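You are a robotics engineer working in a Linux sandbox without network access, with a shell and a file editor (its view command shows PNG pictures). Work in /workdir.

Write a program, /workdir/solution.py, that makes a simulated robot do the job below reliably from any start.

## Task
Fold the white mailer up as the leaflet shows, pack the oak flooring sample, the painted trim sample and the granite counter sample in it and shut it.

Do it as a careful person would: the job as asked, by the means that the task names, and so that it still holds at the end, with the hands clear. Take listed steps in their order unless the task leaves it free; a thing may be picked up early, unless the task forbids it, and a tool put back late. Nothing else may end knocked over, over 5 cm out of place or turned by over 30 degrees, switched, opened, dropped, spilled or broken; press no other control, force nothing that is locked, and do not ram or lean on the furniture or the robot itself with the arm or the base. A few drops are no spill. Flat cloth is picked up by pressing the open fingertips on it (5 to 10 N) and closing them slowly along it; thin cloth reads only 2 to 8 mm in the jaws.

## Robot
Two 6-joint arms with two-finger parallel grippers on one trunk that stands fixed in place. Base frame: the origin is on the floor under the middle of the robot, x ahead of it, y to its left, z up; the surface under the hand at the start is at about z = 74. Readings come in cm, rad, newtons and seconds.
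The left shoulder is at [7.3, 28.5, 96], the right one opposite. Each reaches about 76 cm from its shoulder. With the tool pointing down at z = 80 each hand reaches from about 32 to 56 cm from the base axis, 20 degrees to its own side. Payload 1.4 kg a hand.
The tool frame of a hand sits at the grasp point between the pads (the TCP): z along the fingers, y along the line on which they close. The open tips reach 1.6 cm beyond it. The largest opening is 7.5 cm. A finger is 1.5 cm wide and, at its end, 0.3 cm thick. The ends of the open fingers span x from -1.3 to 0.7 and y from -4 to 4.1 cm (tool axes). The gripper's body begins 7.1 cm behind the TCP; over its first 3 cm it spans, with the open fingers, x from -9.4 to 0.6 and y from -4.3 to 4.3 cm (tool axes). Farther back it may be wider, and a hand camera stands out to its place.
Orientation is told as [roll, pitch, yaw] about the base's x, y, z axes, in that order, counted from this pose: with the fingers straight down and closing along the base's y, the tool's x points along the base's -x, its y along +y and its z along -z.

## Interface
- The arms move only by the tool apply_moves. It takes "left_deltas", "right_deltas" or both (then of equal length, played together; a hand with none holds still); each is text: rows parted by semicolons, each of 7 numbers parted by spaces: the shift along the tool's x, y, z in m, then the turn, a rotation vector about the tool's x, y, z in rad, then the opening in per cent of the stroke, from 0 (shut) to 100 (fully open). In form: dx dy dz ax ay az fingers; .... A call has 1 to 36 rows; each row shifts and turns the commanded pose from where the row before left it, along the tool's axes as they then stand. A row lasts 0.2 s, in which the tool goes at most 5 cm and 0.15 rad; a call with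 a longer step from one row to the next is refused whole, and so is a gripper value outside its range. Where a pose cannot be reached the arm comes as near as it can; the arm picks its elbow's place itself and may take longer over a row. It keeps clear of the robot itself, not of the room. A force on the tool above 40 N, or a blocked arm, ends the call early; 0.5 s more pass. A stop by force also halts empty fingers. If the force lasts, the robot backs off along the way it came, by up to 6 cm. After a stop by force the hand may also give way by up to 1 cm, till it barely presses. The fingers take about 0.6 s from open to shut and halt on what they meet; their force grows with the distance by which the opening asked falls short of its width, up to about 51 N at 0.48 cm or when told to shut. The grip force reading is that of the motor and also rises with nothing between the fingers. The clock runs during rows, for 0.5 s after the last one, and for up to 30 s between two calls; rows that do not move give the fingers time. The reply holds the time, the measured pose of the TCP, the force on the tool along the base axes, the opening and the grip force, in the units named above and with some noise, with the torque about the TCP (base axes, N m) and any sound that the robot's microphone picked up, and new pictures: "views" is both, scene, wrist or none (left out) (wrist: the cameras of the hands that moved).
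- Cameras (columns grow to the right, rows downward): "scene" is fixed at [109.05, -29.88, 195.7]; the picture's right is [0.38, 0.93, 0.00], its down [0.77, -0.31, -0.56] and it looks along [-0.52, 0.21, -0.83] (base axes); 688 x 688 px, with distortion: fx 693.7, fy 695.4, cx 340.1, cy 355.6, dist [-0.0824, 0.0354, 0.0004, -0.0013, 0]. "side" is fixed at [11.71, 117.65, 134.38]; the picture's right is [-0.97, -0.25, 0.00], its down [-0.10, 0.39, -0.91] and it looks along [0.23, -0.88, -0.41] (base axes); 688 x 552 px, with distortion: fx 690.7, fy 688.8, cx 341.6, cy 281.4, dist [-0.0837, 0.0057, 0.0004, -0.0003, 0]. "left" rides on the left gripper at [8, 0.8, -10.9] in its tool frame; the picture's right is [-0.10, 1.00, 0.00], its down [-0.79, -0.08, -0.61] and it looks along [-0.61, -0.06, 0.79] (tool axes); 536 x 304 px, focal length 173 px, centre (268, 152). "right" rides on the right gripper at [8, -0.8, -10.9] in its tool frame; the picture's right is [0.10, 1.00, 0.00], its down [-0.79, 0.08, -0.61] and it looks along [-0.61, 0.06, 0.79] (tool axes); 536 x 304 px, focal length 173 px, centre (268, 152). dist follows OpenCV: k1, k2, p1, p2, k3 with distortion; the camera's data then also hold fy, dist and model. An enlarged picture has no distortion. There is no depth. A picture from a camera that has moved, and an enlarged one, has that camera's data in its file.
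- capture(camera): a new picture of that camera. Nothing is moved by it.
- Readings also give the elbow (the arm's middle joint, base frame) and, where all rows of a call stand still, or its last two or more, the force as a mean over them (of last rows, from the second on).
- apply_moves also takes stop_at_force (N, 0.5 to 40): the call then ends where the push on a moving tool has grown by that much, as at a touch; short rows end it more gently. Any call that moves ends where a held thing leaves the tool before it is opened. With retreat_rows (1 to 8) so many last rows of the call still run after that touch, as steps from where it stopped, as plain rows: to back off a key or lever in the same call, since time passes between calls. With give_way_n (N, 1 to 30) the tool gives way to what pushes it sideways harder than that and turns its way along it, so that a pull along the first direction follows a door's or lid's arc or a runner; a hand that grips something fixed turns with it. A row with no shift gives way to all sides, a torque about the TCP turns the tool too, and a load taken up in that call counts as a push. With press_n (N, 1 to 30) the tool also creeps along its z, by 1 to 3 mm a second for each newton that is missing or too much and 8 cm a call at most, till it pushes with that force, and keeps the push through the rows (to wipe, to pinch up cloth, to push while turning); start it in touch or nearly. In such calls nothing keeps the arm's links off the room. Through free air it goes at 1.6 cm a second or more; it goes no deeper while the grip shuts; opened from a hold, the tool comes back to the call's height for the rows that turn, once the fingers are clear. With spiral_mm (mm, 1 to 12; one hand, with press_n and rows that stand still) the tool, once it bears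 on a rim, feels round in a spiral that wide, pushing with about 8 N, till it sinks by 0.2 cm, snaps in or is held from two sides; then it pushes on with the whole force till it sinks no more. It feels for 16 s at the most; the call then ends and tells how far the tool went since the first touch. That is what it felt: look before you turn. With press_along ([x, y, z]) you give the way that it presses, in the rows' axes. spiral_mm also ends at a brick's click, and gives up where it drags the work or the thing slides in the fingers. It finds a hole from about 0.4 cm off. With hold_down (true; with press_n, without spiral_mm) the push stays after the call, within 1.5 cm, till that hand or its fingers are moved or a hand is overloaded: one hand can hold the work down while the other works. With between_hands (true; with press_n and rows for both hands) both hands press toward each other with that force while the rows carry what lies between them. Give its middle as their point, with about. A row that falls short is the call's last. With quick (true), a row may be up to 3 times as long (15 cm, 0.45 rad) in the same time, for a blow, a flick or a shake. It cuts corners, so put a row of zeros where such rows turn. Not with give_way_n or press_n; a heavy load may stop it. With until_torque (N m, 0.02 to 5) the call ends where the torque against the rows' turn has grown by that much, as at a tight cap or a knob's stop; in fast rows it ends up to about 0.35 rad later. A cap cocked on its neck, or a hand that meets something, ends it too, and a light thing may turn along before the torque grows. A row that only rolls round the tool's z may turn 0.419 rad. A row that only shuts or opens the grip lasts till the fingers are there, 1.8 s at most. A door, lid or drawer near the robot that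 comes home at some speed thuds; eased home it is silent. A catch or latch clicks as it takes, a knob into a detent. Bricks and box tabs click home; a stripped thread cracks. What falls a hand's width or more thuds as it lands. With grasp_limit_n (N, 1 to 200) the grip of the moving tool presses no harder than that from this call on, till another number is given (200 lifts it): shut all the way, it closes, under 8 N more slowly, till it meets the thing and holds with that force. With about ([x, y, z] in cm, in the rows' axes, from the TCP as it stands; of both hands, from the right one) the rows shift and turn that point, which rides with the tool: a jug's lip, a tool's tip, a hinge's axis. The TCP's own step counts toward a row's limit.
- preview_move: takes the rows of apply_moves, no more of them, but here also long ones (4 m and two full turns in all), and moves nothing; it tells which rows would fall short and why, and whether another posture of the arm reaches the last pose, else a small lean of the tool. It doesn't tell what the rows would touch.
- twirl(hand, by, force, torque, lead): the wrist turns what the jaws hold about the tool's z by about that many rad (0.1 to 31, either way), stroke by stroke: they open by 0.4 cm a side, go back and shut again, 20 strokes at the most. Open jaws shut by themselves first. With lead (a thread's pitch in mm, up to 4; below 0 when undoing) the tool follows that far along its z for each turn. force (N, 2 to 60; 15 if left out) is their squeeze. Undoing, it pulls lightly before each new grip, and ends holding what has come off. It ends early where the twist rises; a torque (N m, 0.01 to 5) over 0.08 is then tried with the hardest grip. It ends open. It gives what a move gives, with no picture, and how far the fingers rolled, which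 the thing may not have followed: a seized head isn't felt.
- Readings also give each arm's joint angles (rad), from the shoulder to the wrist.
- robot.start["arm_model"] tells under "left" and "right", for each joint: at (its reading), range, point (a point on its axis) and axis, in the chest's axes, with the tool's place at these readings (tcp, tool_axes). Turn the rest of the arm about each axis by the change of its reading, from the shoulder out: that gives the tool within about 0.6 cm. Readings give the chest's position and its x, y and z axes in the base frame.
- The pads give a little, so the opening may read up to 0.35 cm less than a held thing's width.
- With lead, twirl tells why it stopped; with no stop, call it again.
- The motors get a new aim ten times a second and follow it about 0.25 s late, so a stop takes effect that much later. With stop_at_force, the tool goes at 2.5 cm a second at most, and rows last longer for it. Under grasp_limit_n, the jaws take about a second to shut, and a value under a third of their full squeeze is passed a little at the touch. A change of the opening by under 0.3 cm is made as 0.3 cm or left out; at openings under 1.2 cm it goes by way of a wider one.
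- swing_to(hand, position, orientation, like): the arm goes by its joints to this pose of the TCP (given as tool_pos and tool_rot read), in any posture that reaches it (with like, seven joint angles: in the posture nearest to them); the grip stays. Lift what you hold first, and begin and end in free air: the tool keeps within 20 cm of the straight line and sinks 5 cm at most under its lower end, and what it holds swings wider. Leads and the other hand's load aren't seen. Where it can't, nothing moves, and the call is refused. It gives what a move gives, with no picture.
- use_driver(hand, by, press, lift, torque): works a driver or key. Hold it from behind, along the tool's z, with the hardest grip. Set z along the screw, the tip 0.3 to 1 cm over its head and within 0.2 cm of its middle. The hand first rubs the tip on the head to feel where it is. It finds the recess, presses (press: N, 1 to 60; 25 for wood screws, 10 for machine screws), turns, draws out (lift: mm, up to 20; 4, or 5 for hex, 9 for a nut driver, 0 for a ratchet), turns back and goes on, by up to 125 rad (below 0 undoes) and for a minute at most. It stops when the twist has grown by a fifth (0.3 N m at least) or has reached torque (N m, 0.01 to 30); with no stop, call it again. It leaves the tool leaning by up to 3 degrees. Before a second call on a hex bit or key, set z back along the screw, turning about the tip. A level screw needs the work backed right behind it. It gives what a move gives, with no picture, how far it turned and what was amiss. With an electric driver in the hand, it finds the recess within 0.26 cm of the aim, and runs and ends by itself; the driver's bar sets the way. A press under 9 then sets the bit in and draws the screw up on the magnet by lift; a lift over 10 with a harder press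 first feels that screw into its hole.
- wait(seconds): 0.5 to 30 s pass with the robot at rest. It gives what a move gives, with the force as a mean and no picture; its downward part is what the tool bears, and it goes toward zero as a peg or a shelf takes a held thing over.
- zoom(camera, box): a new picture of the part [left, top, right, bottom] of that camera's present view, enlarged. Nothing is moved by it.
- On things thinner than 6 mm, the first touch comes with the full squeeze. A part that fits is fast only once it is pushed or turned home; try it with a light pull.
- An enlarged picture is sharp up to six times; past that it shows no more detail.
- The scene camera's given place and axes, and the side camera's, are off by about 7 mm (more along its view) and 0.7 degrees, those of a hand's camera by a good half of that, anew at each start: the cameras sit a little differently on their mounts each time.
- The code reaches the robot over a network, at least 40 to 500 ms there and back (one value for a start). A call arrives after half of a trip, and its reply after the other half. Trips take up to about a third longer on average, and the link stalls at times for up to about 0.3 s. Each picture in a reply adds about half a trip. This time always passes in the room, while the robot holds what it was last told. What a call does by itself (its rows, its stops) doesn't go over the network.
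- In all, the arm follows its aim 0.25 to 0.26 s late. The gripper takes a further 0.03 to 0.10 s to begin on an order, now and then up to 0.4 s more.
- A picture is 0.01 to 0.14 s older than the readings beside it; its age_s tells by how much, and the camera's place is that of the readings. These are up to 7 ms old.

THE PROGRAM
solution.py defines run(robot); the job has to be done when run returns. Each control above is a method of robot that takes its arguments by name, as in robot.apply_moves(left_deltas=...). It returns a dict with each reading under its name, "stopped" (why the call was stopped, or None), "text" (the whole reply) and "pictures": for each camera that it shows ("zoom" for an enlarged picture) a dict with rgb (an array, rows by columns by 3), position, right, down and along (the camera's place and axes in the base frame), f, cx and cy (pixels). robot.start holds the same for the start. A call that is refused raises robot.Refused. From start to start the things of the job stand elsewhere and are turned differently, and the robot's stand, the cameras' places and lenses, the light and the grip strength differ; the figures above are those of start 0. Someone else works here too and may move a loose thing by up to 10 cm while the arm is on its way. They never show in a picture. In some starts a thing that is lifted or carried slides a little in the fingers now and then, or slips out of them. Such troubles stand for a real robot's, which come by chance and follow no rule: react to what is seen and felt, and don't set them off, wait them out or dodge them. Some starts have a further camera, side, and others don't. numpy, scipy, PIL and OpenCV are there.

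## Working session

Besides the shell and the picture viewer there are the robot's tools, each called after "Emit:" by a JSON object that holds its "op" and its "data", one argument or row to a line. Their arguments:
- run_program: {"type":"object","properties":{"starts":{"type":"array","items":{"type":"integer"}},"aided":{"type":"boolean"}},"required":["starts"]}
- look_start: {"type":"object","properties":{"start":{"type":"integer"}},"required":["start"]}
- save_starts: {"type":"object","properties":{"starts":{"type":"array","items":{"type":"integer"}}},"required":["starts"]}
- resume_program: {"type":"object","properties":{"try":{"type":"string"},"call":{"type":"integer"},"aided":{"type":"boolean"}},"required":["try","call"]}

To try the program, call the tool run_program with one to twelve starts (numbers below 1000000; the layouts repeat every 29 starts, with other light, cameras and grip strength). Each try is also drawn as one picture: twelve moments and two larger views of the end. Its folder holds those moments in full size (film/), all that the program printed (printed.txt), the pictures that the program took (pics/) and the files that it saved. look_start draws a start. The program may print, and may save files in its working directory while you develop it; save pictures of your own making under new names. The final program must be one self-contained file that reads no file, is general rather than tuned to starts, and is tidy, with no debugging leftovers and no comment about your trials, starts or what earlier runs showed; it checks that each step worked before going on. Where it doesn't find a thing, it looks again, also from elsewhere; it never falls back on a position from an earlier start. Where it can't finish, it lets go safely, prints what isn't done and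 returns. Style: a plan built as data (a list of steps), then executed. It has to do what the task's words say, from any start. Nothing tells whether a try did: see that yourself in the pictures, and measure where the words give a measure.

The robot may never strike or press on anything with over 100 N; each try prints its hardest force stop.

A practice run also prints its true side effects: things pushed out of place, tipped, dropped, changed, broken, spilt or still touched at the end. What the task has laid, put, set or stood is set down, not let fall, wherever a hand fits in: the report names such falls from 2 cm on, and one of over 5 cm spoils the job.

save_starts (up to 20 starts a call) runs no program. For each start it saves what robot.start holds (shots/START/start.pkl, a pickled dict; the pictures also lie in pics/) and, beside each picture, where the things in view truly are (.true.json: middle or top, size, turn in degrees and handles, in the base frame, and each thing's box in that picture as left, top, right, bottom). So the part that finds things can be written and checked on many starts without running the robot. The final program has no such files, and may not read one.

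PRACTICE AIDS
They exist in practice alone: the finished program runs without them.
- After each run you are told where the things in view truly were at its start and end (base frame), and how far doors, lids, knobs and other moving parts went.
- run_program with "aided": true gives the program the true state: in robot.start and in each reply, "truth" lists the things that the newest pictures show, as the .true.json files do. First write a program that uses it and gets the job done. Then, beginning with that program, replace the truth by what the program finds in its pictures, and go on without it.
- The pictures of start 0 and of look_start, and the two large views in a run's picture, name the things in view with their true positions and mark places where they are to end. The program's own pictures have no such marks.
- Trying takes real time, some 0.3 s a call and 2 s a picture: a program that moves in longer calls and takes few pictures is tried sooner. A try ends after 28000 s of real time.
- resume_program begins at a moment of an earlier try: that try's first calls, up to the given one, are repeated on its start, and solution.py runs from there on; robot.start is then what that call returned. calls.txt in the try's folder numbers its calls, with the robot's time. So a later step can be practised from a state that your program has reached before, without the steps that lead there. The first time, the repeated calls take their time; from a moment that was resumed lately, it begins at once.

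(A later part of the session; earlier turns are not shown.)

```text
truly, parts that move: white mailer right outer wall turns from 90 (shut) to 0 (open) degrees: -0 at the start, -0 to 90.4 on the way, 89.6 at the end; white mailer right front ear turns from 90 (shut) to 0 (open) degrees: -0 at the start, -37.4 to 90 on the way, 89.5 at the end; white mailer right wall top turns from 90 (shut) to 0 (open) degrees: 0 at the start, 0 to 89.6 on the way, 88.2 at the end; white mailer front wall turns from 90 (shut) to 0 (open) degrees: 0 at the start, 0 to 149.6 on the way, 89.3 at the end; white mailer right inner wall turns from 90 (shut) to 0 (open) degrees: 0 at the start, 0 to 122.3 on the way, 91.2 at the end; white mailer right back ear turns from 90 (shut) to 0 (open) degrees: 0 at the start, 0 to 96.4 on the way, 89.5 at the end; white mailer left front ear turns from 90 (shut) to 0 (open) degrees: -0 at the start, -37.4 to 90 on the way, 89.5 at the end; white mailer back wall turns from 90 (shut) to 0 (open) degrees: -0 at the start, -0.6 to 91.1 on the way, 91 at the end
The mailer is folded, packed and shut.

start 164: the program ran to its end; ended at 657 s after 488 calls; force stops 0; side effects: none; picture: runs/069_start164/film.png
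truly, at the start (base frame, cm): white mailer middle [36.2, -24.5, 74.1], turned -137.0 degrees; oak flooring sample middle [70.7, -20.5, 74.8], turned -148.0 degrees; white mailer inside top [36.5, -24.8, 74.3], turned -137.0 degrees; painted trim sample middle [38.5, -55.9, 74.8], turned -26.0 degrees; granite counter sample middle [8.7, -46.8, 74.8], turned -77.0 degrees; white mailer left front ear middle [38.5, -10.3, 74.1], turned to -0.0 degrees (shut 90.0, open 0.0); white mailer right back ear middle [33.9, -38.8, 74.1], turned to 0.0 degrees (shut 90.0, open 0.0); white mailer right lid wing middle [40.3, -44.9, 74.1], turned to 0.0 degrees (shut 90.0, open 0.0); white mailer right wall top middle [23.9, -36.0, 74.1], turned to 0.0 degrees (shut 90.0, open 0.0); white mailer right outer wall middle [26.8, -33.3, 74.1], turned to -0.0 degrees (shut 90.0, open 0.0); white mailer right inner wall middle [21.1, -38.6, 74.1], turned to 0.0 degrees (shut 90.0, open 0.0); white mailer front wall middle [30.1, -18.0, 74.1], turned to 0.0 degrees (shut 90.0, open 0.0); white mailer back wall middle [42.3, -31.1, 74.1], turned to -0.0 degrees (shut 90.0, open 0.0); white mailer lid middle [48.3, -37.5, 74.1], turned to -0.0 degrees (shut 90.0, open 0.0); white mailer right front ear middle [21.9, -25.9, 74.1], turned to -0.0 degrees (shut 90.0, open 0.0); white mailer left outer wall middle [45.7, -15.8, 74.1], turned to -0.0 degrees (shut 90.0, open 0.0)
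truly, at the end (base frame, cm): white mailer middle [41.4, -14.8, 74.1], turned -95.0 degrees; oak flooring sample middle [42.4, -15.8, 75.1], turned -96.0 degrees; white mailer inside top [41.8, -14.8, 74.3], turned -95.0 degrees; painted trim sample middle [41.5, -14.6, 76.7], turned 86.0 degrees; granite counter sample middle [40.8, -14.8, 78.3], turned -97.0 degrees; white mailer right wall top middle [40.7, -23.8, 81.3], turned to 89.4 degrees (shut 90.0, open 0.0); white mailer left wall top middle [42.2, -5.8, 81.3], turned to 89.6 degrees (shut 90.0, open 0.0); white mailer left front ear middle [39.1, -5.6, 77.6], turned to 89.5 degrees (shut 90.0, open 0.0); white mailer right front ear middle [37.7, -23.5, 77.6], turned to 89.5 degrees (shut 90.0, open 0.0); white mailer right outer wall middle [40.7, -24.1, 77.7], turned to 89.6 degrees (shut 90.0, open 0.0); white mailer left outer wall middle [42.2, -5.5, 77.7], turned to 89.6 degrees (shut 90.0, open 0.0); white mailer left inner wall middle [42.1, -6.2, 77.8], turned to 89.8 degrees (shut 90.0, open 0.0); white mailer right inner wall middle [40.7, -23.4, 77.8], turned to 90.0 degrees (shut 90.0, open 0.0); white mailer left lid wing middle [42.3, -6.6, 78.4], turned to 89.3 degrees (shut 90.0, open 0.0); white mailer right lid wing middle [41.0, -22.8, 78.4], turned to 93.8 degrees (shut 90.0, open 0.0); white mailer right back ear middle [43.6, -24.0, 77.5], turned to 89.5 degrees (shut 90.0, open 0.0)
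truly, parts that move: white mailer left front ear turns from 90 (shut) to 0 (open) degrees: -0 at the start, -31.7 to 90 on the way, 89.5 at the end; white mailer right back ear turns from 90 (shut) to 0 (open) degrees: 0 at the start, 0 to 92.8 on the way, 89.5 at the end; white mailer right lid wing turns from 90 (shut) to 0 (open) degrees: 0 at the start, -0.7 to 172 on the way, 93.8 at the end; white mailer right wall top turns from 90 (shut) to 0 (open) degrees: 0 at the start, 0 to 98.2 on the way, 89.4 at the end; white mailer right outer wall turns from 90 (shut) to 0 (open) degrees: -0 at the start, -0 to 90.3 on the way, 89.6 at the end; white mailer right inner wall turns from 90 (shut) to 0 (open) degrees: 0 at the start, 0 to 106.7 on the way, 90 at the end; white mailer front wall turns from 90 (shut) to 0 (open) degrees: 0 at the start, 0 to 148.2 on the way, 89.3 at the end; white mailer back wall turns from 90 (shut) to 0 (open) degrees: -0 at the start, -0.4 to 91.1 on the way, 91 at the end
The mailer is folded, packed and shut.

start 193: the program ran to its end; ended at 726 s after 466 calls; force stops 1, the hardest at 40 N; side effects: none; picture: runs/069_start193/film.png
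truly, at the start (base frame, cm): white mailer middle [36.2, -24.5, 74.1], turned -137.0 degrees; oak flooring sample middle [70.7, -20.5, 74.8], turned -148.0 degrees; white mailer inside top [36.5, -24.8, 74.3], turned -137.0 degrees; painted trim sample middle [38.5, -55.9, 74.8], turned -26.0 degrees; granite counter sample middle [8.7, -46.8, 74.8], turned -77.0 degrees; white mailer left front ear middle [38.5, -10.3, 74.1], turned to -0.0 degrees (shut 90.0, open 0.0); white mailer front wall middle [30.1, -18.0, 74.1], turned to 0.0 degrees (shut 90.0, open 0.0); white mailer left outer wall middle [45.7, -15.8, 74.1], turned to -0.0 degrees (shut 90.0, open 0.0); white mailer left wall top middle [48.5, -13.1, 74.1], turned to 0.0 degrees (shut 90.0, open 0.0); white mailer left inner wall middle [51.3, -10.5, 74.1], turned to 0.0 degrees (shut 90.0, open 0.0); white mailer right inner wall middle [21.1, -38.6, 74.1], turned to 0.0 degrees (shut 90.0, open 0.0); white mailer right front ear middle [21.9, -25.9, 74.1], turned to -0.0 degrees (shut 90.0, open 0.0); white mailer right wall top middle [23.9, -36.0, 74.1], turned to 0.0 degrees (shut 90.0, open 0.0); white mailer right lid wing middle [40.3, -44.9, 74.1], turned to 0.0 degrees (shut 90.0, open 0.0); white mailer right back ear middle [33.9, -38.8, 74.1], turned to 0.0 degrees (shut 90.0, open 0.0); white mailer left back ear middle [50.5, -23.2, 74.1], turned to 0.0 degrees (shut 90.0, open 0.0)
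truly, at the end (base frame, cm): white mailer middle [41.9, -15.8, 74.1], turned -106.0 degrees; oak flooring sample middle [42.9, -16.1, 75.1], turned -107.0 degrees; white mailer inside top [42.3, -15.9, 74.3], turned -106.0 degrees; painted trim sample middle [42.4, -15.5, 76.7], turned 76.0 degrees; granite counter sample middle [41.9, -16.4, 78.3], turned 76.0 degrees; white mailer right wall top middle [39.4, -24.5, 81.2], turned to 90.5 degrees (shut 90.0, open 0.0); white mailer right outer wall middle [39.3, -24.8, 77.7], turned to 89.6 degrees (shut 90.0, open 0.0); white mailer right front ear middle [36.5, -23.6, 77.6], turned to 89.5 degrees (shut 90.0, open 0.0); white mailer left front ear middle [41.5, -6.3, 77.6], turned to 89.5 degrees (shut 90.0, open 0.0); white mailer right inner wall middle [39.5, -24.1, 77.8], turned to 88.9 degrees (shut 90.0, open 0.0); white mailer left wall top middle [44.5, -7.1, 81.2], turned to 90.6 degrees (shut 90.0, open 0.0); white mailer right back ear middle [42.2, -25.3, 77.5], turned to 89.5 degrees (shut 90.0, open 0.0); white mailer right lid wing middle [39.8, -23.7, 78.4], turned to 90.4 degrees (shut 90.0, open 0.0); white mailer left outer wall middle [44.6, -6.8, 77.7], turned to 89.6 degrees (shut 90.0, open 0.0); white mailer left inner wall middle [44.4, -7.5, 77.8], turned to 88.9 degrees (shut 90.0, open 0.0); white mailer left lid wing middle [44.4, -8.2, 78.4], turned to 94.6 degrees (shut 90.0, open 0.0)
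truly, parts that move: white mailer left front ear turns from 90 (shut) to 0 (open) degrees: -0 at the start, -73.9 to 90 on the way, 89.5 at the end; white mailer front wall turns from 90 (shut) to 0 (open) degrees: 0 at the start, 0 to 160 on the way, 89.3 at the end; white mailer left outer wall turns from 90 (shut) to 0 (open) degrees: -0 at the start, -0.5 to 90.3 on the way, 89.6 at the end; white mailer left wall top turns from 90 (shut) to 0 (open) degrees: 0 at the start, -1.9 to 99 on the way, 90.6 at the end; white mailer left inner wall turns from 90 (shut) to 0 (open) degrees: 0 at the start, -2.3 to 105.5 on the way, 88.9 at the end; white mailer right inner wall turns from 90 (shut) to 0 (open) degrees: 0 at the start, 0 to 106.6 on the way, 88.9 at the end; white mailer right front ear turns from 90 (shut) to 0 (open) degrees: -0 at the start, -73.9 to 90 on the way, 89.5 at the end; white mailer right wall top turns from 90 (shut) to 0 (open) degrees: 0 at the start, 0 to 99.3 on the way, 90.5 at the end
The mailer is folded, packed and shut.

start 203: the program ran to its end; ended at 573 s after 379 calls; force stops 0; side effects: none; picture: runs/069_start203/film.png
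truly, at the start (base frame, cm): white mailer middle [31.9, -15.1, 74.1], turned -69.0 degrees; oak flooring sample middle [43.6, 31.4, 74.8], turned 80.0 degrees; white mailer inside top [32.3, -15.0, 74.3], turned -69.0 degrees; painted trim sample middle [50.5, -41.7, 74.8], turned 10.0 degrees; granite counter sample middle [28.6, -39.9, 74.8], turned 11.0 degrees; white mailer left wall top middle [25.8, 0.5, 74.1], turned to 0.0 degrees (shut 90.0, open 0.0); white mailer left inner wall middle [24.4, 4.1, 74.1], turned to 0.0 degrees (shut 90.0, open 0.0); white mailer left outer wall middle [27.2, -3.1, 74.1], turned to -0.0 degrees (shut 90.0, open 0.0); white mailer left back ear middle [36.0, -1.3, 74.1], turned to 0.0 degrees (shut 90.0, open 0.0); white mailer left front ear middle [19.6, -7.7, 74.1], turned to -0.0 degrees (shut 90.0, open 0.0); white mailer right front ear middle [27.8, -28.9, 74.1], turned to -0.0 degrees (shut 90.0, open 0.0); white mailer right outer wall middle [36.6, -27.1, 74.1], turned to -0.0 degrees (shut 90.0, open 0.0); white mailer right wall top middle [38.0, -30.7, 74.1], turned to 0.0 degrees (shut 90.0, open 0.0); white mailer left lid wing middle [44.5, 1.4, 74.1], turned to 0.0 degrees (shut 90.0, open 0.0); white mailer right inner wall middle [39.4, -34.3, 74.1], turned to 0.0 degrees (shut 90.0, open 0.0); white mailer back wall middle [40.3, -11.9, 74.1], turned to -0.0 degrees (shut 90.0, open 0.0)
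truly, at the end (base frame, cm): white mailer middle [36.4, 0.5, 74.1], turned -90.0 degrees; oak flooring sample middle [37.4, 1.1, 75.1], turned -91.0 degrees; white mailer inside top [36.8, 0.5, 74.3], turned -90.0 degrees; painted trim sample middle [37.0, 0.2, 76.7], turned 90.0 degrees; granite counter sample middle [37.0, 0.6, 78.3], turned 90.0 degrees; white mailer left wall top middle [36.4, 9.5, 81.3], turned to 89.3 degrees (shut 90.0, open 0.0); white mailer right wall top middle [36.4, -8.5, 81.3], turned to 89.1 degrees (shut 90.0, open 0.0); white mailer left front ear middle [33.4, 9.5, 77.6], turned to 89.5 degrees (shut 90.0, open 0.0); white mailer right front ear middle [33.4, -8.5, 77.6], turned to 89.5 degrees (shut 90.0, open 0.0); white mailer left outer wall middle [36.4, 9.9, 77.7], turned to 89.6 degrees (shut 90.0, open 0.0); white mailer right outer wall middle [36.4, -8.9, 77.7], turned to 89.6 degrees (shut 90.0, open 0.0); white mailer left inner wall middle [36.4, 9.1, 77.8], turned to 90.1 degrees (shut 90.0, open 0.0); white mailer right inner wall middle [36.4, -8.1, 77.8], turned to 90.3 degrees (shut 90.0, open 0.0); white mailer left lid wing middle [36.6, 8.5, 78.4], turned to 94.0 degrees (shut 90.0, open 0.0); white mailer right lid wing middle [36.6, -7.6, 78.4], turned to 93.0 degrees (shut 90.0, open 0.0); white mailer left back ear middle [39.3, 9.5, 77.5], turned to 89.5 degrees (shut 90.0, open 0.0)
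truly, parts that move: white mailer left wall top turns from 90 (shut) to 0 (open) degrees: 0 at the start, 0 to 90.6 on the way, 89.3 at the end; white mailer left inner wall turns from 90 (shut) to 0 (open) degrees: 0 at the start, 0 to 131.4 on the way, 90.1 at the end; white mailer left outer wall turns from 90 (shut) to 0 (open) degrees: -0 at the start, -0 to 90.4 on the way, 89.6 at the end; white mailer left back ear turns from 90 (shut) to 0 (open) degrees: 0 at the start, 0 to 92.1 on the way, 89.5 at the end; white mailer left front ear turns from 90 (shut) to 0 (open) degrees: -0 at the start, -72 to 90 on the way, 89.5 at the end; white mailer right front ear turns from 90 (shut) to 0 (open) degrees: -0 at the start, -72 to 90 on the way, 89.5 at the end; white mailer right outer wall turns from 90 (shut) to 0 (open) degrees: -0 at the start, -5.2 to 90.4 on the way, 89.6 at the end; white mailer right wall top turns from 90 (shut) to 0 (open) degrees: 0 at the start, 0 to 90.4 on the way, 89.1 at the end
The mailer is folded, packed and shut.

start 205: the program ran to its end; ended at 844 s after 443 calls; force stops 1, the hardest at 40 N; side effects: none; picture: runs/069_start205/film.png
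truly, at the start (base frame, cm): white mailer middle [28.7, -6.6, 74.1], turned -86.0 degrees; oak flooring sample middle [36.5, 26.0, 74.8], turned -110.0 degrees; white mailer inside top [29.1, -6.6, 74.3], turned -86.0 degrees; painted trim sample middle [53.6, -32.1, 74.8], turned 125.0 degrees; granite counter sample middle [46.9, -44.0, 74.8], turned -121.0 degrees; white mailer left outer wall middle [27.8, 6.3, 74.1], turned to -0.0 degrees (shut 90.0, open 0.0); white mailer left wall top middle [27.6, 10.1, 74.1], turned to 0.0 degrees (shut 90.0, open 0.0); white mailer left front ear middle [19.1, 4.2, 74.1], turned to -0.0 degrees (shut 90.0, open 0.0); white mailer left inner wall middle [27.3, 14.0, 74.1], turned to 0.0 degrees (shut 90.0, open 0.0); white mailer left back ear middle [36.7, 5.4, 74.1], turned to 0.0 degrees (shut 90.0, open 0.0); white mailer front wall middle [19.8, -7.2, 74.1], turned to 0.0 degrees (shut 90.0, open 0.0); white mailer right inner wall middle [30.1, -27.2, 74.1], turned to 0.0 degrees (shut 90.0, open 0.0); white mailer back wall middle [37.6, -6.0, 74.1], turned to -0.0 degrees (shut 90.0, open 0.0); white mailer right wall top middle [29.8, -23.4, 74.1], turned to 0.0 degrees (shut 90.0, open 0.0); white mailer right outer wall middle [29.5, -19.5, 74.1], turned to -0.0 degrees (shut 90.0, open 0.0); white mailer right back ear middle [38.2, -17.4, 74.1], turned to 0.0 degrees (shut 90.0, open 0.0)
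truly, at the end (base frame, cm): white mailer middle [35.6, -3.5, 74.1], turned -85.0 degrees; oak flooring sample middle [36.7, -3.7, 75.1], turned 95.0 degrees; white mailer inside top [36.0, -3.5, 74.3], turned -85.0 degrees; painted trim sample middle [36.6, -2.9, 76.7], turned -85.0 degrees; granite counter sample middle [36.5, -3.9, 78.3], turned -84.0 degrees; white mailer left wall top middle [34.9, 5.5, 81.3], turned to 85.3 degrees (shut 90.0, open 0.0); white mailer right wall top middle [36.3, -12.5, 81.3], turned to 88.9 degrees (shut 90.0, open 0.0); white mailer left outer wall middle [34.9, 5.8, 77.7], turned to 89.6 degrees (shut 90.0, open 0.0); white mailer right outer wall middle [36.4, -12.9, 77.7], turned to 89.6 degrees (shut 90.0, open 0.0); white mailer left inner wall middle [34.9, 5.1, 77.8], turned to 94.1 degrees (shut 90.0, open 0.0); white mailer left lid wing middle [35.2, 4.6, 78.4], turned to 90.3 degrees (shut 90.0, open 0.0); white mailer right inner wall middle [36.3, -12.2, 77.8], turned to 90.5 degrees (shut 90.0, open 0.0); white mailer left back ear middle [37.8, 5.7, 77.5], turned to 89.5 degrees (shut 90.0, open 0.0); white mailer right lid wing middle [36.4, -11.6, 78.4], turned to 93.0 degrees (shut 90.0, open 0.0); white mailer right back ear middle [39.3, -12.3, 77.5], turned to 89.5 degrees (shut 90.0, open 0.0); white mailer front wall middle [30.2, -4.0, 77.7], turned to 89.3 degrees (shut 90.0, open 0.0)
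truly, parts that move: white mailer left outer wall turns from 90 (shut) to 0 (open) degrees: -0 at the start, -0 to 90.4 on the way, 89.6 at the end; white mailer left wall top turns from 90 (shut) to 0 (open) degrees: 0 at the start, 0 to 86.6 on the way, 85.3 at the end; white mailer left front ear turns from 90 (shut) to 0 (open) degrees: -0 at the start, -72.9 to 90.1 on the way, 89.5 at the end; white mailer left inner wall turns from 90 (shut) to 0 (open) degrees: 0 at the start, 0 to 131.8 on the way, 94.1 at the end; white mailer left back ear turns from 90 (shut) to 0 (open) degrees: 0 at the start, 0 to 91.5 on the way, 89.5 at the end; white mailer front wall turns from 90 (shut) to 0 (open) degrees: 0 at the start, 0 to 159.7 on the way, 89.3 at the end; white mailer right inner wall turns from 90 (shut) to 0 (open) degrees: 0 at the start, 0 to 130.8 on the way, 90.5 at the end; white mailer back wall turns from 90 (shut) to 0 (open) degrees: -0 at the start, -0 to 91.4 on the way, 91 at the end
The mailer is folded, packed and shut.

start 207: the program ran to its end; ended at 590 s after 365 calls; force stops 0; side effects: none; picture: runs/069_start207/film.png
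truly, at the start (base frame, cm): white mailer middle [31.4, -7.4, 74.1], turned -97.0 degrees; oak flooring sample middle [32.7, 26.5, 74.8], turned -154.0 degrees; white mailer inside top [31.8, -7.4, 74.3], turned -97.0 degrees; painted trim sample middle [50.1, -46.2, 74.8], turned -136.0 degrees; granite counter sample middle [27.5, -42.5, 74.8], turned 122.0 degrees; white mailer left front ear middle [24.0, 5.0, 74.1], turned to -0.0 degrees (shut 90.0, open 0.0); white mailer right inner wall middle [28.9, -27.9, 74.1], turned to 0.0 degrees (shut 90.0, open 0.0); white mailer front wall middle [22.5, -6.3, 74.1], turned to 0.0 degrees (shut 90.0, open 0.0); white mailer left outer wall middle [32.9, 5.4, 74.1], turned to -0.0 degrees (shut 90.0, open 0.0); white mailer right wall top middle [29.4, -24.1, 74.1], turned to 0.0 degrees (shut 90.0, open 0.0); white mailer left wall top middle [33.4, 9.3, 74.1], turned to 0.0 degrees (shut 90.0, open 0.0); white mailer right outer wall middle [29.9, -20.2, 74.1], turned to -0.0 degrees (shut 90.0, open 0.0); white mailer right back ear middle [38.8, -19.8, 74.1], turned to 0.0 degrees (shut 90.0, open 0.0); white mailer left inner wall middle [33.9, 13.1, 74.1], turned to 0.0 degrees (shut 90.0, open 0.0); white mailer left back ear middle [41.5, 2.9, 74.1], turned to 0.0 degrees (shut 90.0, open 0.0); white mailer back wall middle [40.3, -8.5, 74.1], turned to -0.0 degrees (shut 90.0, open 0.0)
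truly, at the end (base frame, cm): white mailer middle [37.0, -3.0, 74.1], turned -89.0 degrees; oak flooring sample middle [37.9, -3.2, 75.1], turned 92.0 degrees; white mailer inside top [37.4, -3.0, 74.3], turned -89.0 degrees; painted trim sample middle [37.0, -3.3, 76.7], turned -87.0 degrees; granite counter sample middle [37.1, -3.2, 78.3], turned -86.0 degrees; white mailer left wall top middle [36.8, 6.0, 81.3], turned to 88.1 degrees (shut 90.0, open 0.0); white mailer right wall top middle [37.1, -12.1, 81.3], turned to 89.4 degrees (shut 90.0, open 0.0); white mailer left front ear middle [33.8, 5.9, 77.6], turned to 89.5 degrees (shut 90.0, open 0.0); white mailer right front ear middle [34.1, -12.1, 77.6], turned to 89.5 degrees (shut 90.0, open 0.0); white mailer left outer wall middle [36.8, 6.3, 77.7], turned to 89.6 degrees (shut 90.0, open 0.0); white mailer right outer wall middle [37.1, -12.4, 77.7], turned to 89.6 degrees (shut 90.0, open 0.0); white mailer left inner wall middle [36.8, 5.6, 77.8], turned to 91.3 degrees (shut 90.0, open 0.0); white mailer right inner wall middle [37.1, -11.7, 77.8], turned to 90.0 degrees (shut 90.0, open 0.0); white mailer left lid wing middle [37.0, 5.0, 78.4], turned to 93.2 degrees (shut 90.0, open 0.0); white mailer right lid wing middle [37.3, -11.1, 78.4], turned to 93.5 degrees (shut 90.0, open 0.0); white mailer left back ear middle [39.8, 6.0, 77.5], turned to 89.5 degrees (shut 90.0, open 0.0)
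truly, parts that move: white mailer left front ear turns from 90 (shut) to 0 (open) degrees: -0 at the start, -73.5 to 90 on the way, 89.5 at the end; white mailer right inner wall turns from 90 (shut) to 0 (open) degrees: 0 at the start, 0 to 110.1 on the way, 90 at the end; white mailer front wall turns from 90 (shut) to 0 (open) degrees: 0 at the start, 0 to 159.8 on the way, 89.3 at the end; white mailer left outer wall turns from 90 (shut) to 0 (open) degrees: -0 at the start, -0 to 90.4 on the way, 89.6 at the end; white mailer right wall top turns from 90 (shut) to 0 (open) degrees: 0 at the start, 0 to 98.6 on the way, 89.4 at the end; white mailer left wall top turns from 90 (shut) to 0 (open) degrees: 0 at the start, 0 to 89.5 on the way, 88.1 at the end; white mailer right outer wall turns from 90 (shut) to 0 (open) degrees: -0 at the start, -3.3 to 90.3 on the way, 89.6 at the end; white mailer right back ear turns from 90 (shut) to 0 (open) degrees: 0 at the start, 0 to 93.4 on the way, 89.5 at the end
The mailer is folded, packed and shut.

start 194: the program ran to its end; ended at 593 s after 388 calls; force stops 0; side effects: none; picture: runs/069_start194/film.png
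truly, at the start (base frame, cm): white mailer middle [46.0, 8.7, 74.1], turned -79.0 degrees; oak flooring sample middle [53.7, 46.9, 74.8], turned -120.0 degrees; white mailer inside top [46.4, 8.7, 74.3], turned -79.0 degrees; painted trim sample middle [68.8, -13.9, 74.8], turned -134.0 degrees; granite counter sample middle [50.2, -25.3, 74.8], turned 18.0 degrees; white mailer right front ear middle [39.5, -4.2, 74.1], turned to -0.0 degrees (shut 90.0, open 0.0); white mailer right wall top middle [49.1, -7.8, 74.1], turned to 0.0 degrees (shut 90.0, open 0.0); white mailer right outer wall middle [48.4, -4.0, 74.1], turned to -0.0 degrees (shut 90.0, open 0.0); white mailer front wall middle [37.3, 7.0, 74.1], turned to 0.0 degrees (shut 90.0, open 0.0); white mailer right inner wall middle [49.8, -11.6, 74.1], turned to 0.0 degrees (shut 90.0, open 0.0); white mailer left front ear middle [35.3, 18.2, 74.1], turned to -0.0 degrees (shut 90.0, open 0.0); white mailer left outer wall middle [43.7, 21.3, 74.1], turned to -0.0 degrees (shut 90.0, open 0.0); white mailer left wall top middle [43.0, 25.2, 74.1], turned to 0.0 degrees (shut 90.0, open 0.0); white mailer left inner wall middle [42.3, 28.9, 74.1], turned to 0.0 degrees (shut 90.0, open 0.0); white mailer right back ear middle [56.8, -0.9, 74.1], turned to 0.0 degrees (shut 90.0, open 0.0); white mailer left back ear middle [52.6, 21.5, 74.1], turned to 0.0 degrees (shut 90.0, open 0.0)
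truly, at the end (base frame, cm): white mailer middle [37.3, 0.4, 74.1], turned -93.0 degrees; oak flooring sample middle [38.7, 0.3, 75.1], turned 88.0 degrees; white mailer inside top [37.7, 0.4, 74.3], turned -93.0 degrees; painted trim sample middle [38.1, 0.7, 76.7], turned -93.0 degrees; granite counter sample middle [38.3, 0.5, 78.3], turned 92.0 degrees; white mailer left wall top middle [37.8, 9.4, 81.3], turned to 90.4 degrees (shut 90.0, open 0.0); white mailer right wall top middle [36.9, -8.6, 81.3], turned to 89.3 degrees (shut 90.0, open 0.0); white mailer left front ear middle [34.8, 9.6, 77.6], turned to 89.5 degrees (shut 90.0, open 0.0); white mailer right front ear middle [33.8, -8.4, 77.6], turned to 89.5 degrees (shut 90.0, open 0.0); white mailer left outer wall middle [37.8, 9.8, 77.7], turned to 89.6 degrees (shut 90.0, open 0.0); white mailer right outer wall middle [36.9, -8.9, 77.7], turned to 89.6 degrees (shut 90.0, open 0.0); white mailer left inner wall middle [37.8, 9.0, 77.8], turned to 89.0 degrees (shut 90.0, open 0.0); white mailer right inner wall middle [36.9, -8.2, 77.8], turned to 90.1 degrees (shut 90.0, open 0.0); white mailer left lid wing middle [38.0, 8.6, 78.4], turned to 90.3 degrees (shut 90.0, open 0.0); white mailer right lid wing middle [37.1, -7.7, 78.4], turned to 92.4 degrees (shut 90.0, open 0.0); white mailer right back ear middle [39.8, -8.7, 77.5], turned to 89.5 degrees (shut 90.0, open 0.0)
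truly, parts that move: white mailer right front ear turns from 90 (shut) to 0 (open) degrees: -0 at the start, -69.8 to 90 on the way, 89.5 at the end; white mailer right wall top turns from 90 (shut) to 0 (open) degrees: 0 at the start, 0 to 90.5 on the way, 89.3 at the end; white mailer right outer wall turns from 90 (shut) to 0 (open) degrees: -0 at the start, -2.8 to 90.4 on the way, 89.6 at the end; white mailer front wall turns from 90 (shut) to 0 (open) degrees: 0 at the start, 0 to 158.8 on the way, 89.3 at the end; white mailer right inner wall turns from 90 (shut) to 0 (open) degrees: 0 at the start, 0 to 131.3 on the way, 90.1 at the end; white mailer left front ear turns from 90 (shut) to 0 (open) degrees: -0 at the start, -69.8 to 91.1 on the way, 89.5 at the end; white mailer left outer wall turns from 90 (shut) to 0 (open) degrees: -0 at the start, -0 to 90.3 on the way, 89.6 at the end; white mailer left wall top turns from 90 (shut) to 0 (open) degrees: 0 at the start, 0 to 99.1 on the way, 90.4 at the end
The mailer is folded, packed and shut.

start 195: the program ran to its end; ended at 662 s after 388 calls; force stops 0; side effects: none; picture: runs/069_start195/film.png
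truly, at the start (base frame, cm): white mailer middle [42.6, -1.3, 74.1], turned -94.0 degrees; oak flooring sample middle [46.6, 39.8, 74.8], turned 104.0 degrees; white mailer inside top [43.0, -1.4, 74.3], turned -94.0 degrees; painted trim sample middle [31.9, -20.6, 74.8], turned 79.0 degrees; granite counter sample middle [52.0, -38.3, 74.8], turned 33.0 degrees; white mailer left front ear middle [34.7, 10.7, 74.1], turned to -0.0 degrees (shut 90.0, open 0.0); white mailer right front ear middle [33.0, -12.0, 74.1], turned to -0.0 degrees (shut 90.0, open 0.0); white mailer left outer wall middle [43.6, 11.5, 74.1], turned to -0.0 degrees (shut 90.0, open 0.0); white mailer front wall middle [33.7, -0.7, 74.1], turned to 0.0 degrees (shut 90.0, open 0.0); white mailer left wall top middle [43.8, 15.4, 74.1], turned to 0.0 degrees (shut 90.0, open 0.0); white mailer right outer wall middle [41.7, -14.2, 74.1], turned to -0.0 degrees (shut 90.0, open 0.0); white mailer right wall top middle [41.4, -18.1, 74.1], turned to 0.0 degrees (shut 90.0, open 0.0); white mailer left inner wall middle [44.1, 19.2, 74.1], turned to 0.0 degrees (shut 90.0, open 0.0); white mailer right inner wall middle [41.1, -21.9, 74.1], turned to 0.0 degrees (shut 90.0, open 0.0); white mailer left back ear middle [52.2, 9.4, 74.1], turned to 0.0 degrees (shut 90.0, open 0.0); white mailer right back ear middle [50.6, -13.3, 74.1], turned to 0.0 degrees (shut 90.0, open 0.0)
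truly, at the end (base frame, cm): white mailer middle [38.2, -0.1, 74.1], turned -92.0 degrees; oak flooring sample middle [38.7, 0.2, 75.1], turned -94.0 degrees; white mailer inside top [38.6, -0.2, 74.3], turned -92.0 degrees; painted trim sample middle [39.1, -0.4, 76.7], turned -103.0 degrees; granite counter sample middle [39.4, -0.2, 78.3], turned 87.0 degrees; white mailer left wall top middle [38.6, 8.9, 81.3], turned to 87.1 degrees (shut 90.0, open 0.0); white mailer right wall top middle [37.8, -9.2, 81.3], turned to 84.5 degrees (shut 90.0, open 0.0); white mailer left front ear middle [35.5, 9.0, 77.6], turned to 89.5 degrees (shut 90.0, open 0.0); white mailer right front ear middle [34.8, -9.0, 77.6], turned to 89.5 degrees (shut 90.0, open 0.0); white mailer left outer wall middle [38.6, 9.2, 77.7], turned to 89.6 degrees (shut 90.0, open 0.0); white mailer right outer wall middle [37.8, -9.5, 77.7], turned to 89.6 degrees (shut 90.0, open 0.0); white mailer left inner wall middle [38.6, 8.5, 77.8], turned to 92.4 degrees (shut 90.0, open 0.0); white mailer right inner wall middle [37.8, -8.8, 77.8], turned to 94.8 degrees (shut 90.0, open 0.0); white mailer left lid wing middle [38.7, 7.9, 78.4], turned to 93.4 degrees (shut 90.0, open 0.0); white mailer right lid wing middle [38.0, -8.1, 78.4], turned to 94.4 degrees (shut 90.0, open 0.0); white mailer left back ear middle [41.5, 8.7, 77.5], turned to 89.5 degrees (shut 90.0, open 0.0)
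truly, parts that move: white mailer left front ear turns from 90 (shut) to 0 (open) degrees: -0 at the start, -72.4 to 90 on the way, 89.5 at the end; white mailer right front ear turns from 90 (shut) to 0 (open) degrees: -0 at the start, -72.4 to 90 on the way, 89.5 at the end; white mailer left outer wall turns from 90 (shut) to 0 (open) degrees: -0 at the start, -0 to 90.4 on the way, 89.6 at the end; white mailer front wall turns from 90 (shut) to 0 (open) degrees: 0 at the start, 0 to 159.5 on the way, 89.3 at the end; white mailer left wall top turns from 90 (shut) to 0 (open) degrees: 0 at the start, 0 to 88.4 on the way, 87.1 at the end; white mailer right outer wall turns from 90 (shut) to 0 (open) degrees: -0 at the start, -4.2 to 90.4 on the way, 89.6 at the end; white mailer right wall top turns from 90 (shut) to 0 (open) degrees: 0 at the start, 0 to 85.9 on the way, 84.5 at the end; white mailer left inner wall turns from 90 (shut) to 0 (open) degrees: 0 at the start, 0 to 130 on the way, 92.4 at the end
The mailer is folded, packed and shut.

start 196: the program ran to its end; ended at 554 s after 386 calls; force stops 0; side effects: none; picture: runs/069_start196/film.png
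truly, at the start (base frame, cm): white mailer middle [42.2, 9.3, 74.1], turned -109.0 degrees; oak flooring sample middle [45.5, 39.2, 74.8], turned -1.0 degrees; white mailer inside top [42.6, 9.2, 74.3], turned -109.0 degrees; painted trim sample middle [53.0, -21.1, 74.8], turned -130.0 degrees; granite counter sample middle [40.0, -25.9, 74.8], turned -8.0 degrees; white mailer right inner wall middle [35.4, -10.1, 74.1], turned to 0.0 degrees (shut 90.0, open 0.0); white mailer right wall top middle [36.6, -6.5, 74.1], turned to 0.0 degrees (shut 90.0, open 0.0); white mailer right outer wall middle [37.9, -2.9, 74.1], turned to -0.0 degrees (shut 90.0, open 0.0); white mailer right front ear middle [30.1, 1.5, 74.1], turned to -0.0 degrees (shut 90.0, open 0.0); white mailer right back ear middle [46.7, -4.4, 74.1], turned to 0.0 degrees (shut 90.0, open 0.0); white mailer front wall middle [33.8, 12.3, 74.1], turned to 0.0 degrees (shut 90.0, open 0.0); white mailer left front ear middle [37.7, 23.0, 74.1], turned to -0.0 degrees (shut 90.0, open 0.0); white mailer right lid wing middle [55.3, -6.8, 74.1], turned to 0.0 degrees (shut 90.0, open 0.0); white mailer left outer wall middle [46.5, 21.5, 74.1], turned to -0.0 degrees (shut 90.0, open 0.0); white mailer back wall middle [50.7, 6.3, 74.1], turned to -0.0 degrees (shut 90.0, open 0.0); white mailer left wall top middle [47.8, 25.1, 74.1], turned to 0.0 degrees (shut 90.0, open 0.0)
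truly, at the end (base frame, cm): white mailer middle [38.7, -0.3, 74.1], turned -94.0 degrees; oak flooring sample middle [39.4, -0.4, 75.1], turned -94.0 degrees; white mailer inside top [39.1, -0.4, 74.3], turned -94.0 degrees; painted trim sample middle [38.8, -0.3, 76.7], turned -96.0 degrees; granite counter sample middle [38.7, -0.6, 78.3], turned 84.0 degrees; white mailer right wall top middle [38.0, -9.3, 81.3], turned to 83.8 degrees (shut 90.0, open 0.0); white mailer left wall top middle [39.3, 8.7, 81.3], turned to 89.5 degrees (shut 90.0, open 0.0); white mailer left front ear middle [36.3, 8.9, 77.6], turned to 89.5 degrees (shut 90.0, open 0.0); white mailer right front ear middle [35.0, -9.1, 77.6], turned to 89.5 degrees (shut 90.0, open 0.0); white mailer right outer wall middle [38.0, -9.7, 77.7], turned to 89.6 degrees (shut 90.0, open 0.0); white mailer left outer wall middle [39.4, 9.0, 77.7], turned to 89.6 degrees (shut 90.0, open 0.0); white mailer right inner wall middle [38.0, -8.9, 77.8], turned to 95.6 degrees (shut 90.0, open 0.0); white mailer left inner wall middle [39.3, 8.3, 77.8], turned to 89.9 degrees (shut 90.0, open 0.0); white mailer right lid wing middle [38.3, -8.3, 78.4], turned to 95.9 degrees (shut 90.0, open 0.0); white mailer right back ear middle [40.9, -9.5, 77.5], turned to 89.5 degrees (shut 90.0, open 0.0); white mailer left lid wing middle [39.5, 7.7, 78.4], turned to 93.5 degrees (shut 90.0, open 0.0)
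truly, parts that move: white mailer right inner wall turns from 90 (shut) to 0 (open) degrees: 0 at the start, 0 to 132.5 on the way, 95.6 at the end; white mailer right wall top turns from 90 (shut) to 0 (open) degrees: 0 at the start, 0 to 85 on the way, 83.8 at the end; white mailer right outer wall turns from 90 (shut) to 0 (open) degrees: -0 at the start, -3.7 to 90.4 on the way, 89.6 at the end; white mailer right front ear turns from 90 (shut) to 0 (open) degrees: -0 at the start, -72.4 to 90 on the way, 89.5 at the end; white mailer right back ear turns from 90 (shut) to 0 (open) degrees: 0 at the start, 0 to 91.5 on the way, 89.5 at the end; white mailer front wall turns from 90 (shut) to 0 (open) degrees: 0 at the start, 0 to 159.5 on the way, 89.3 at the end; white mailer left front ear turns from 90 (shut) to 0 (open) degrees: -0 at the start, -72.4 to 90.2 on the way, 89.5 at the end; white mailer right lid wing turns from 90 (shut) to 0 (open) degrees: 0 at the start, -1.3 to 172 on the way, 95.9 at the end
The mailer is folded, packed and shut.

start 197: the program ran to its end; ended at 503 s after 372 calls; force stops 0; side effects: none; picture: runs/069_start197/film.png
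truly, at the start (base frame, cm): white mailer middle [42.8, -4.4, 74.1], turned -107.0 degrees; oak flooring sample middle [56.8, 27.3, 74.8], turned -64.0 degrees; white mailer inside top [43.2, -4.5, 74.3], turned -107.0 degrees; painted trim sample middle [67.8, -27.9, 74.8], turned -32.0 degrees; granite counter sample middle [55.2, -40.2, 74.8], turned 133.0 degrees; white mailer right inner wall middle [36.9, -24.1, 74.1], turned to 0.0 degrees (shut 90.0, open 0.0); white mailer right wall top middle [38.0, -20.4, 74.1], turned to 0.0 degrees (shut 90.0, open 0.0); white mailer right outer wall middle [39.1, -16.7, 74.1], turned to -0.0 degrees (shut 90.0, open 0.0); white mailer right front ear middle [31.1, -12.7, 74.1], turned to -0.0 degrees (shut 90.0, open 0.0); white mailer right back ear middle [48.0, -17.8, 74.1], turned to 0.0 degrees (shut 90.0, open 0.0); white mailer right lid wing middle [56.6, -19.8, 74.1], turned to 0.0 degrees (shut 90.0, open 0.0); white mailer front wall middle [34.3, -1.8, 74.1], turned to 0.0 degrees (shut 90.0, open 0.0); white mailer back wall middle [51.4, -7.0, 74.1], turned to -0.0 degrees (shut 90.0, open 0.0); white mailer lid middle [59.8, -9.5, 74.1], turned to -0.0 degrees (shut 90.0, open 0.0); white mailer left front ear middle [37.7, 9.1, 74.1], turned to -0.0 degrees (shut 90.0, open 0.0); white mailer left back ear middle [54.5, 4.0, 74.1], turned to 0.0 degrees (shut 90.0, open 0.0)
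truly, at the end (base frame, cm): white mailer middle [38.8, 1.2, 74.1], turned -89.0 degrees; oak flooring sample middle [39.7, 1.9, 75.1], turned -89.0 degrees; white mailer inside top [39.2, 1.2, 74.3], turned -89.0 degrees; painted trim sample middle [39.4, 1.9, 76.7], turned 91.0 degrees; granite counter sample middle [39.6, 0.4, 78.3], turned -88.0 degrees; white mailer left wall top middle [38.6, 10.2, 81.3], turned to 88.5 degrees (shut 90.0, open 0.0); white mailer right wall top middle [39.0, -7.8, 81.3], turned to 89.7 degrees (shut 90.0, open 0.0); white mailer left front ear middle [35.6, 10.1, 77.6], turned to 89.5 degrees (shut 90.0, open 0.0); white mailer right front ear middle [36.0, -7.9, 77.6], turned to 89.5 degrees (shut 90.0, open 0.0); white mailer left outer wall middle [38.6, 10.5, 77.7], turned to 89.6 degrees (shut 90.0, open 0.0); white mailer right outer wall middle [39.0, -8.2, 77.7], turned to 89.6 degrees (shut 90.0, open 0.0); white mailer left inner wall middle [38.6, 9.8, 77.8], turned to 91.0 degrees (shut 90.0, open 0.0); white mailer left lid wing middle [38.8, 9.3, 78.4], turned to 90.7 degrees (shut 90.0, open 0.0); white mailer right inner wall middle [39.0, -7.5, 77.8], turned to 89.7 degrees (shut 90.0, open 0.0); white mailer right lid wing middle [39.2, -6.9, 78.4], turned to 92.8 degrees (shut 90.0, open 0.0); white mailer left back ear middle [41.5, 10.2, 77.5], turned to 89.5 degrees (shut 90.0, open 0.0)
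truly, parts that move: white mailer right inner wall turns from 90 (shut) to 0 (open) degrees: 0 at the start, 0 to 105.5 on the way, 89.7 at the end; white mailer right wall top turns from 90 (shut) to 0 (open) degrees: 0 at the start, 0 to 99.2 on the way, 89.7 at the end; white mailer right outer wall turns from 90 (shut) to 0 (open) degrees: -0 at the start, -2 to 90.3 on the way, 89.6 at the end; white mailer right front ear turns from 90 (shut) to 0 (open) degrees: -0 at the start, -73.3 to 90 on the way, 89.5 at the end; white mailer right back ear turns from 90 (shut) to 0 (open) degrees: 0 at the start, 0 to 91.3 on the way, 89.5 at the end; white mailer right lid wing turns from 90 (shut) to 0 (open) degrees: 0 at the start, -1.2 to 172 on the way, 92.8 at the end; white mailer front wall turns from 90 (shut) to 0 (open) degrees: 0 at the start, 0 to 159.8 on the way, 89.3 at the end; white mailer back wall turns from 90 (shut) to 0 (open) degrees: -0 at the start, -0 to 91.1 on the way, 91 at the end
The mailer is folded, packed and shut.
```

```bash
cd /workdir; cp -r dev/src bak/src_069; grep -E "TROUBLE|     call|LOST|tilt" runs/069_start*/log.txt | grep -v "click, click$\|in reach$\|left the tool\|would fall short" | sed 's/runs\/069_start//; s/log.txt//' | cut -c1-230; grep -E "^     find gran" runs/069_start135/log.txt; grep -c NONE runs/069_start*/log.txt | grep -v ":0"
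```

```text
135/:     call 260 stopped in row 8 (left hand): the force on the tool passed its limit at 40 N (the readings are from after the stop); the commanded pose is now the measured one
135/:  TROUBLE stopped in row 8 (left hand): the force on the tool passed its limit at 40 N (the readings are from after the stop); the commanded pose is now the measured one @ lock_side>seat_side>move>move call 260 | l tip [2.4 8
164/:     call 457 right hand out of reach, approached as far as the arm can: row 3 (row 3: joint 6 at its end (1 is at the shoulder); short by 1.2 cm and 0.052 rad)
164/:  TROUBLE the right hand fell short @ shut_lid>lower_lid>reach>travel>move call 457 | l tip [-1.1 16.8 21.1] gap 6.02 F [-1.5 -0.3 -0.4] | r tip [-0.4 18.7 16.8] gap 6.00 F [-2.   2.2 -0.2]
193/:     call 231 stopped in row 1 (left hand): the force on the tool passed its limit at 40 N (the readings are from after the stop); the commanded pose is now the measured one
193/:  TROUBLE stopped in row 1 (left hand): the force on the tool passed its limit at 40 N (the readings are from after the stop); the commanded pose is now the measured one @ raise_back_wall>release>let_go>move>move call 231 | l
193/:  TROUBLE the wing is not in the jaws @ fold_wings>pinch_wing>note_hold call 400 | l tip [ 5.3  5.3 11.4] gap 0.00 F [-0.6  1.   0.2] | r tip [ 5.   5.  11.4] gap 0.64 F [-1.5 -1.3  4.7]
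195/:  TROUBLE the granite counter sample is not in the jaws @ pack>lay_in>grasp>check_load call 276 | l tip [-10.3  37.   16. ] gap 7.26 F [-0.1  0.1  0.2] | r tip [13.  38.7  0.7] gap 0.00 F [-0.3  0.1  0.8]
197/:  TROUBLE the granite counter sample is not in the jaws @ pack>lay_in>grasp>check_load call 261 | l tip [-10.7  37.1  16.2] gap 7.33 F [ 1.1  0.2 -0.5] | r tip [15.4 41.4  0.7] gap 0.00 F [0.9 0.7 1.4]
205/:     call 290 stopped in row 2 (left hand): the force on the tool passed its limit at 40 N (the readings are from after the stop); the commanded pose is now the measured one
205/:  TROUBLE stopped in row 2 (left hand): the force on the tool passed its limit at 40 N (the readings are from after the stop); the commanded pose is now the measured one @ pack>lay_in>set_down>convey>move>move call 290 | l ti
48/:     call 182 right hand out of reach, approached as far as the arm can: row 5 (row 5: joint 4 at its end (1 is at the shoulder); short by 3.7 cm and 0.105 rad)
48/:  TROUBLE the right hand fell short @ stand_front_wall>crease_front_wall>move>move call 182 | l tip [-9.  37.7 15.8] gap 7.49 F [ 1.  -0.7  1. ] | r tip [ 7.2 25.   3.2] gap 3.01 F [-0.7 -0.6  0.3]
48/:  TROUBLE the wing is not in the jaws @ fold_wings>pinch_wing>note_hold call 446 | l tip [ 5.3  5.3 11.6] gap 0.00 F [ 1.4 -0.2 -0.5] | r tip [ 4.6  5.4 11.7] gap 0.57 F [ 0.5 -1.8  4.1]
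77/:     call 159 right hand out of reach, approached as far as the arm can: row 5 (row 5: joint 4 at its end (1 is at the shoulder); short by 5.0 cm and 0.14 rad)
77/:  TROUBLE the right hand fell short @ stand_front_wall>crease_front_wall>move>move call 159 | l tip [-8.7 38.1 15.4] gap 7.49 F [ 0.8 -0.3  0.5] | r tip [ 6.4 24.   3. ] gap 3.00 F [-6.7  3.8  0.7]
77/:     call 165 right hand out of reach, approached as far as the arm can: row 1 (row 1: joint 4 at its end (1 is at the shoulder); short by 1.9 cm and 0.07 rad)
77/:  TROUBLE the granite counter sample lies awkwardly @ pack>lay_in call 406 | l tip [-10.5  37.1  15.9] gap 7.49 F [ 1.2 -0.5  0.2] | r tip [-15.9  40.6   6.5] gap 7.49 F [-0.2 -0.7 -2. ]
     find grani NONE
     find grani NONE d [-8.7 46.8 77. ]
     find grani NONE d [-8.7 46.8 77. ]
     find grani [  8.7 -46.7 100. ] d [ 0.   0.1 -3. ]
     find grani [  8.8 -46.6 103.3] d [0.1 0.2 0.3]
     find grani [ 25.8 -58.2 -29. ] d [0.8 0.4 2. ]
     find grani [ 26.3 -58.4 -29. ] d [1.3 0.2 2. ]
runs/069_start135/log.txt:4
runs/069_start164/log.txt:3
runs/069_start193/log.txt:3
runs/069_start48/log.txt:3
runs/069_start77/log.txt:3
```

```bash
cd /workdir/runs; for s in 195 197; do grep -B6 -A7 "TROUBLE" 069_start$s/log.txt | grep -v "in reach$" | cut -c1-150; echo; done; grep -B8 -A22 "TROUBLE" 069_start205/log.txt | grep -v "in reach$" | cut -c1-250
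```

```text
  L49 c259 t442 find_sample<approach q0.81 [38.5  0.   1.9] d [-0.2  0.1  0.9]
     find paint [ 41.  -34.2  90. ] d [0.1 0.5 1. ]
  L50 c264 t455 lay_in<pack q0.78 [38.5 -0.   1.8] d [-0.2  0.1  0.8]
== pack the granite counter sample call 270 t470
  L51 c275 t476 find_sample<approach q0.85 [38.8  0.2  1.5] d [-0.1  0.2  0.5]
     find grani [ 52.5 -38.   30. ] d [ 0.5  0.3 -3. ]
  TROUBLE the granite counter sample is not in the jaws @ pack>lay_in>grasp>check_load call 276 | l tip [-10.3  37.   16. ] gap 7.26 F [-0.1  0.1  0.2
  L52 c283 t487 back_off q0.78 [38.8  0.   1.4] d [-0.1  0.   0.4]
== pack the granite counter sample attempt 1 call 283 t487
  L53 c288 t494 find_sample<approach q0.89 [38.7  0.2  1.4] d [-0.2  0.2  0.4]
     find grani [ 47.9 -43.6  29. ] d [ 0.4  0.  -2. ]
  L54 c293 t501 find_sample<approach q0.84 [38.8  0.2  1.4] d [-0.1  0.2  0.4] lwt=81(87)

  L47 c244 t328 find_sample<approach q0.86 [39.1 -0.1  0.3] d [-0.3 -1.1 -1.7]
     find paint [ 66.6 -29.4 145.5] d [-1.2 -1.5 -2.5]
  L48 c249 t339 lay_in<pack q0.87 [39.1 -0.1  0.3] d [-0.3 -1.1 -1.7]
== pack the granite counter sample call 255 t350
  L49 c260 t357 find_sample<approach q0.88 [39.  -0.1  0.1] d [-0.4 -1.  -1.9] lwt=81(89)
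     find grani [ 54.  -41.5 132.5] d [-1.2 -1.3 -0.5]
  TROUBLE the granite counter sample is not in the jaws @ pack>lay_in>grasp>check_load call 261 | l tip [-10.7  37.1  16.2] gap 7.33 F [ 1.1  0.2 -0.5
  L50 c268 t365 back_off q0.87 [39.  -0.1  0.2] d [-0.4 -1.  -1.8]
== pack the granite counter sample attempt 1 call 268 t365
  L51 c273 t371 find_sample<approach q0.90 [39.  -0.1  0.2] d [-0.4 -1.  -1.8]
     find grani [ 62.9 -38.  148. ] d [-1.5 -1.1  0. ]
  L52 c278 t377 find_sample<approach q0.89 [39.  -0.1  0.1] d [-0.4 -1.  -1.9]

  L49 c247 t463 lock_side q0.89 [38.5 -5.   0.9] d [ 0.7 -0.  -0.1] rfe=90(90) rwt=87(90) riw=93(90)
== stand the box free call 247 t463
  L50 c251 t467 carry<place_box q0.90 [38.3 -4.3 -0.8] d [ 0.7 -0.  -0.8]
  L51 c256 t475 place_box q0.79 [38.2 -4.3 -0.9] d [ 0.6 -0.   0.1]
== pack the oak flooring sample call 256 t475
  L52 c261 t484 find_sample<approach q0.78 [38.2 -4.3 -1.1] d [ 0.6  0.  -0.1]
     find oak f [ 38.   31.1 240. ] d [ 0.9  0.  -1. ]
     call 263 stopped in row 15 (left hand): the held thing left the tool; the commanded pose is now the measured one
  TROUBLE stopped in row 15 (left hand): the held thing left the tool; the commanded pose is now the measured one @ pack>lay_in>convey>move>move call 263 | l tip [-1.  25.7  2.8] gap 2.52 F [-2.3  1.5  0.9] | r tip [-10.3  37.4  16.3] gap 7.48 F [ 0.
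  L53 c270 t501 back_off q0.79 [38.4 -4.3 -1.2] d [ 0.8 -0.  -0.2]
== pack the oak flooring sample attempt 1 call 270 t501
  L54 c275 t510 find_sample<approach q0.78 [38.4 -4.3 -1.2] d [ 0.8  0.  -0.2]
     find oak f [ 38.1  22.2 205. ] d [ 1.1 -0.2  2. ]
  L55 c280 t519 find_sample<approach q0.80 [38.4 -4.3 -1.1] d [ 0.8 -0.  -0.1]
     find oak f [ 38.1  22.4 200.7] d [ 1.1 -0.  -2.3]
  L56 c285 t531 lay_in<pack q0.81 [38.4 -4.3 -1.2] d [ 0.8 -0.  -0.2] lwt=81(86)
     call 290 stopped in row 2 (left hand): the force on the tool passed its limit at 40 N (the readings are from after the stop); the commanded pose is now the measured one
  TROUBLE stopped in row 2 (left hand): the force on the tool passed its limit at 40 N (the readings are from after the stop); the commanded pose is now the measured one @ pack>lay_in>set_down>convey>move>move call 290 | l tip [ 0.8 -0.5  2.4] gap 5.
  L57 c299 t562 back_off q0.78 [38.6 -4.5 -0.2] d [ 0.7 -0.1 -0.2]
== pack the oak flooring sample attempt 2 call 299 t562
  L58 c304 t570 find_sample<approach q0.78 [38.6 -4.5 -0.3] d [ 0.7 -0.1 -0.3]
     find oak f [ 38.4  22.2 198. ] d [ 1.2 -0.2 -2. ]
  L59 c309 t582 lay_in<pack q0.79 [38.7 -4.5 -0.3] d [ 0.8 -0.1 -0.3] rwt=81
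== pack the painted trim sample call 316 t600
  L60 c321 t607 find_sample<approach q0.79 [38.2 -3.7 -0.9] d [ 0.8 -0.2  0.1] lwt=74(86) rwt=80(89)
     find paint [ 54.5 -32.5 122.5] d [ 0.9 -0.4 -2.5]
  L61 c326 t622 lay_in<pack q0.82 [38.2 -3.7 -1. ] d [ 0.8 -0.2  0. ]
== pack the granite counter sample call 332 t637
  L62 c337 t645 find_sample<approach q0.79 [38.1 -3.8 -1.2] d [ 0.8 -0.2 -0.2]
     find grani [ 47.5 -44.6  59. ] d [ 0.6 -0.6  0. ]
  L63 c342 t655 lay_in<pack q0.83 [38.1 -3.7 -1.3] d [ 0.8 -0.1 -0.3]
== fold the tuck call 348 t671
  L64 c352 t677 reach<hold_lid q0.87 [38.2 -3.7 -1.4] d [ 0.9 -0.1 -0.4] lwt=68(85)
  L65 c356 t683 hold_lid<fold_tuck q0.87 [38.  -3.8 -1.1] d [ 1.  -0.2 -0.1]
  L66 c367 t702 carry<fold_tuck q0.80 [38.  -3.6 -3.3] d [ 1.1 -0.2 -0.3] rw=171(172)
  L67 c371 t707 reach<fold_tuck q0.81 [37.9 -3.6 -3.1] d [ 1.  -0.2 -0.1]
  L68 c382 t729 fold_tuck q0.85 [38.7 -3.4 -6.2] d [ 1.  -0.2 -0.2] tuck=85(83)
== fold the wings call 382 t729
```

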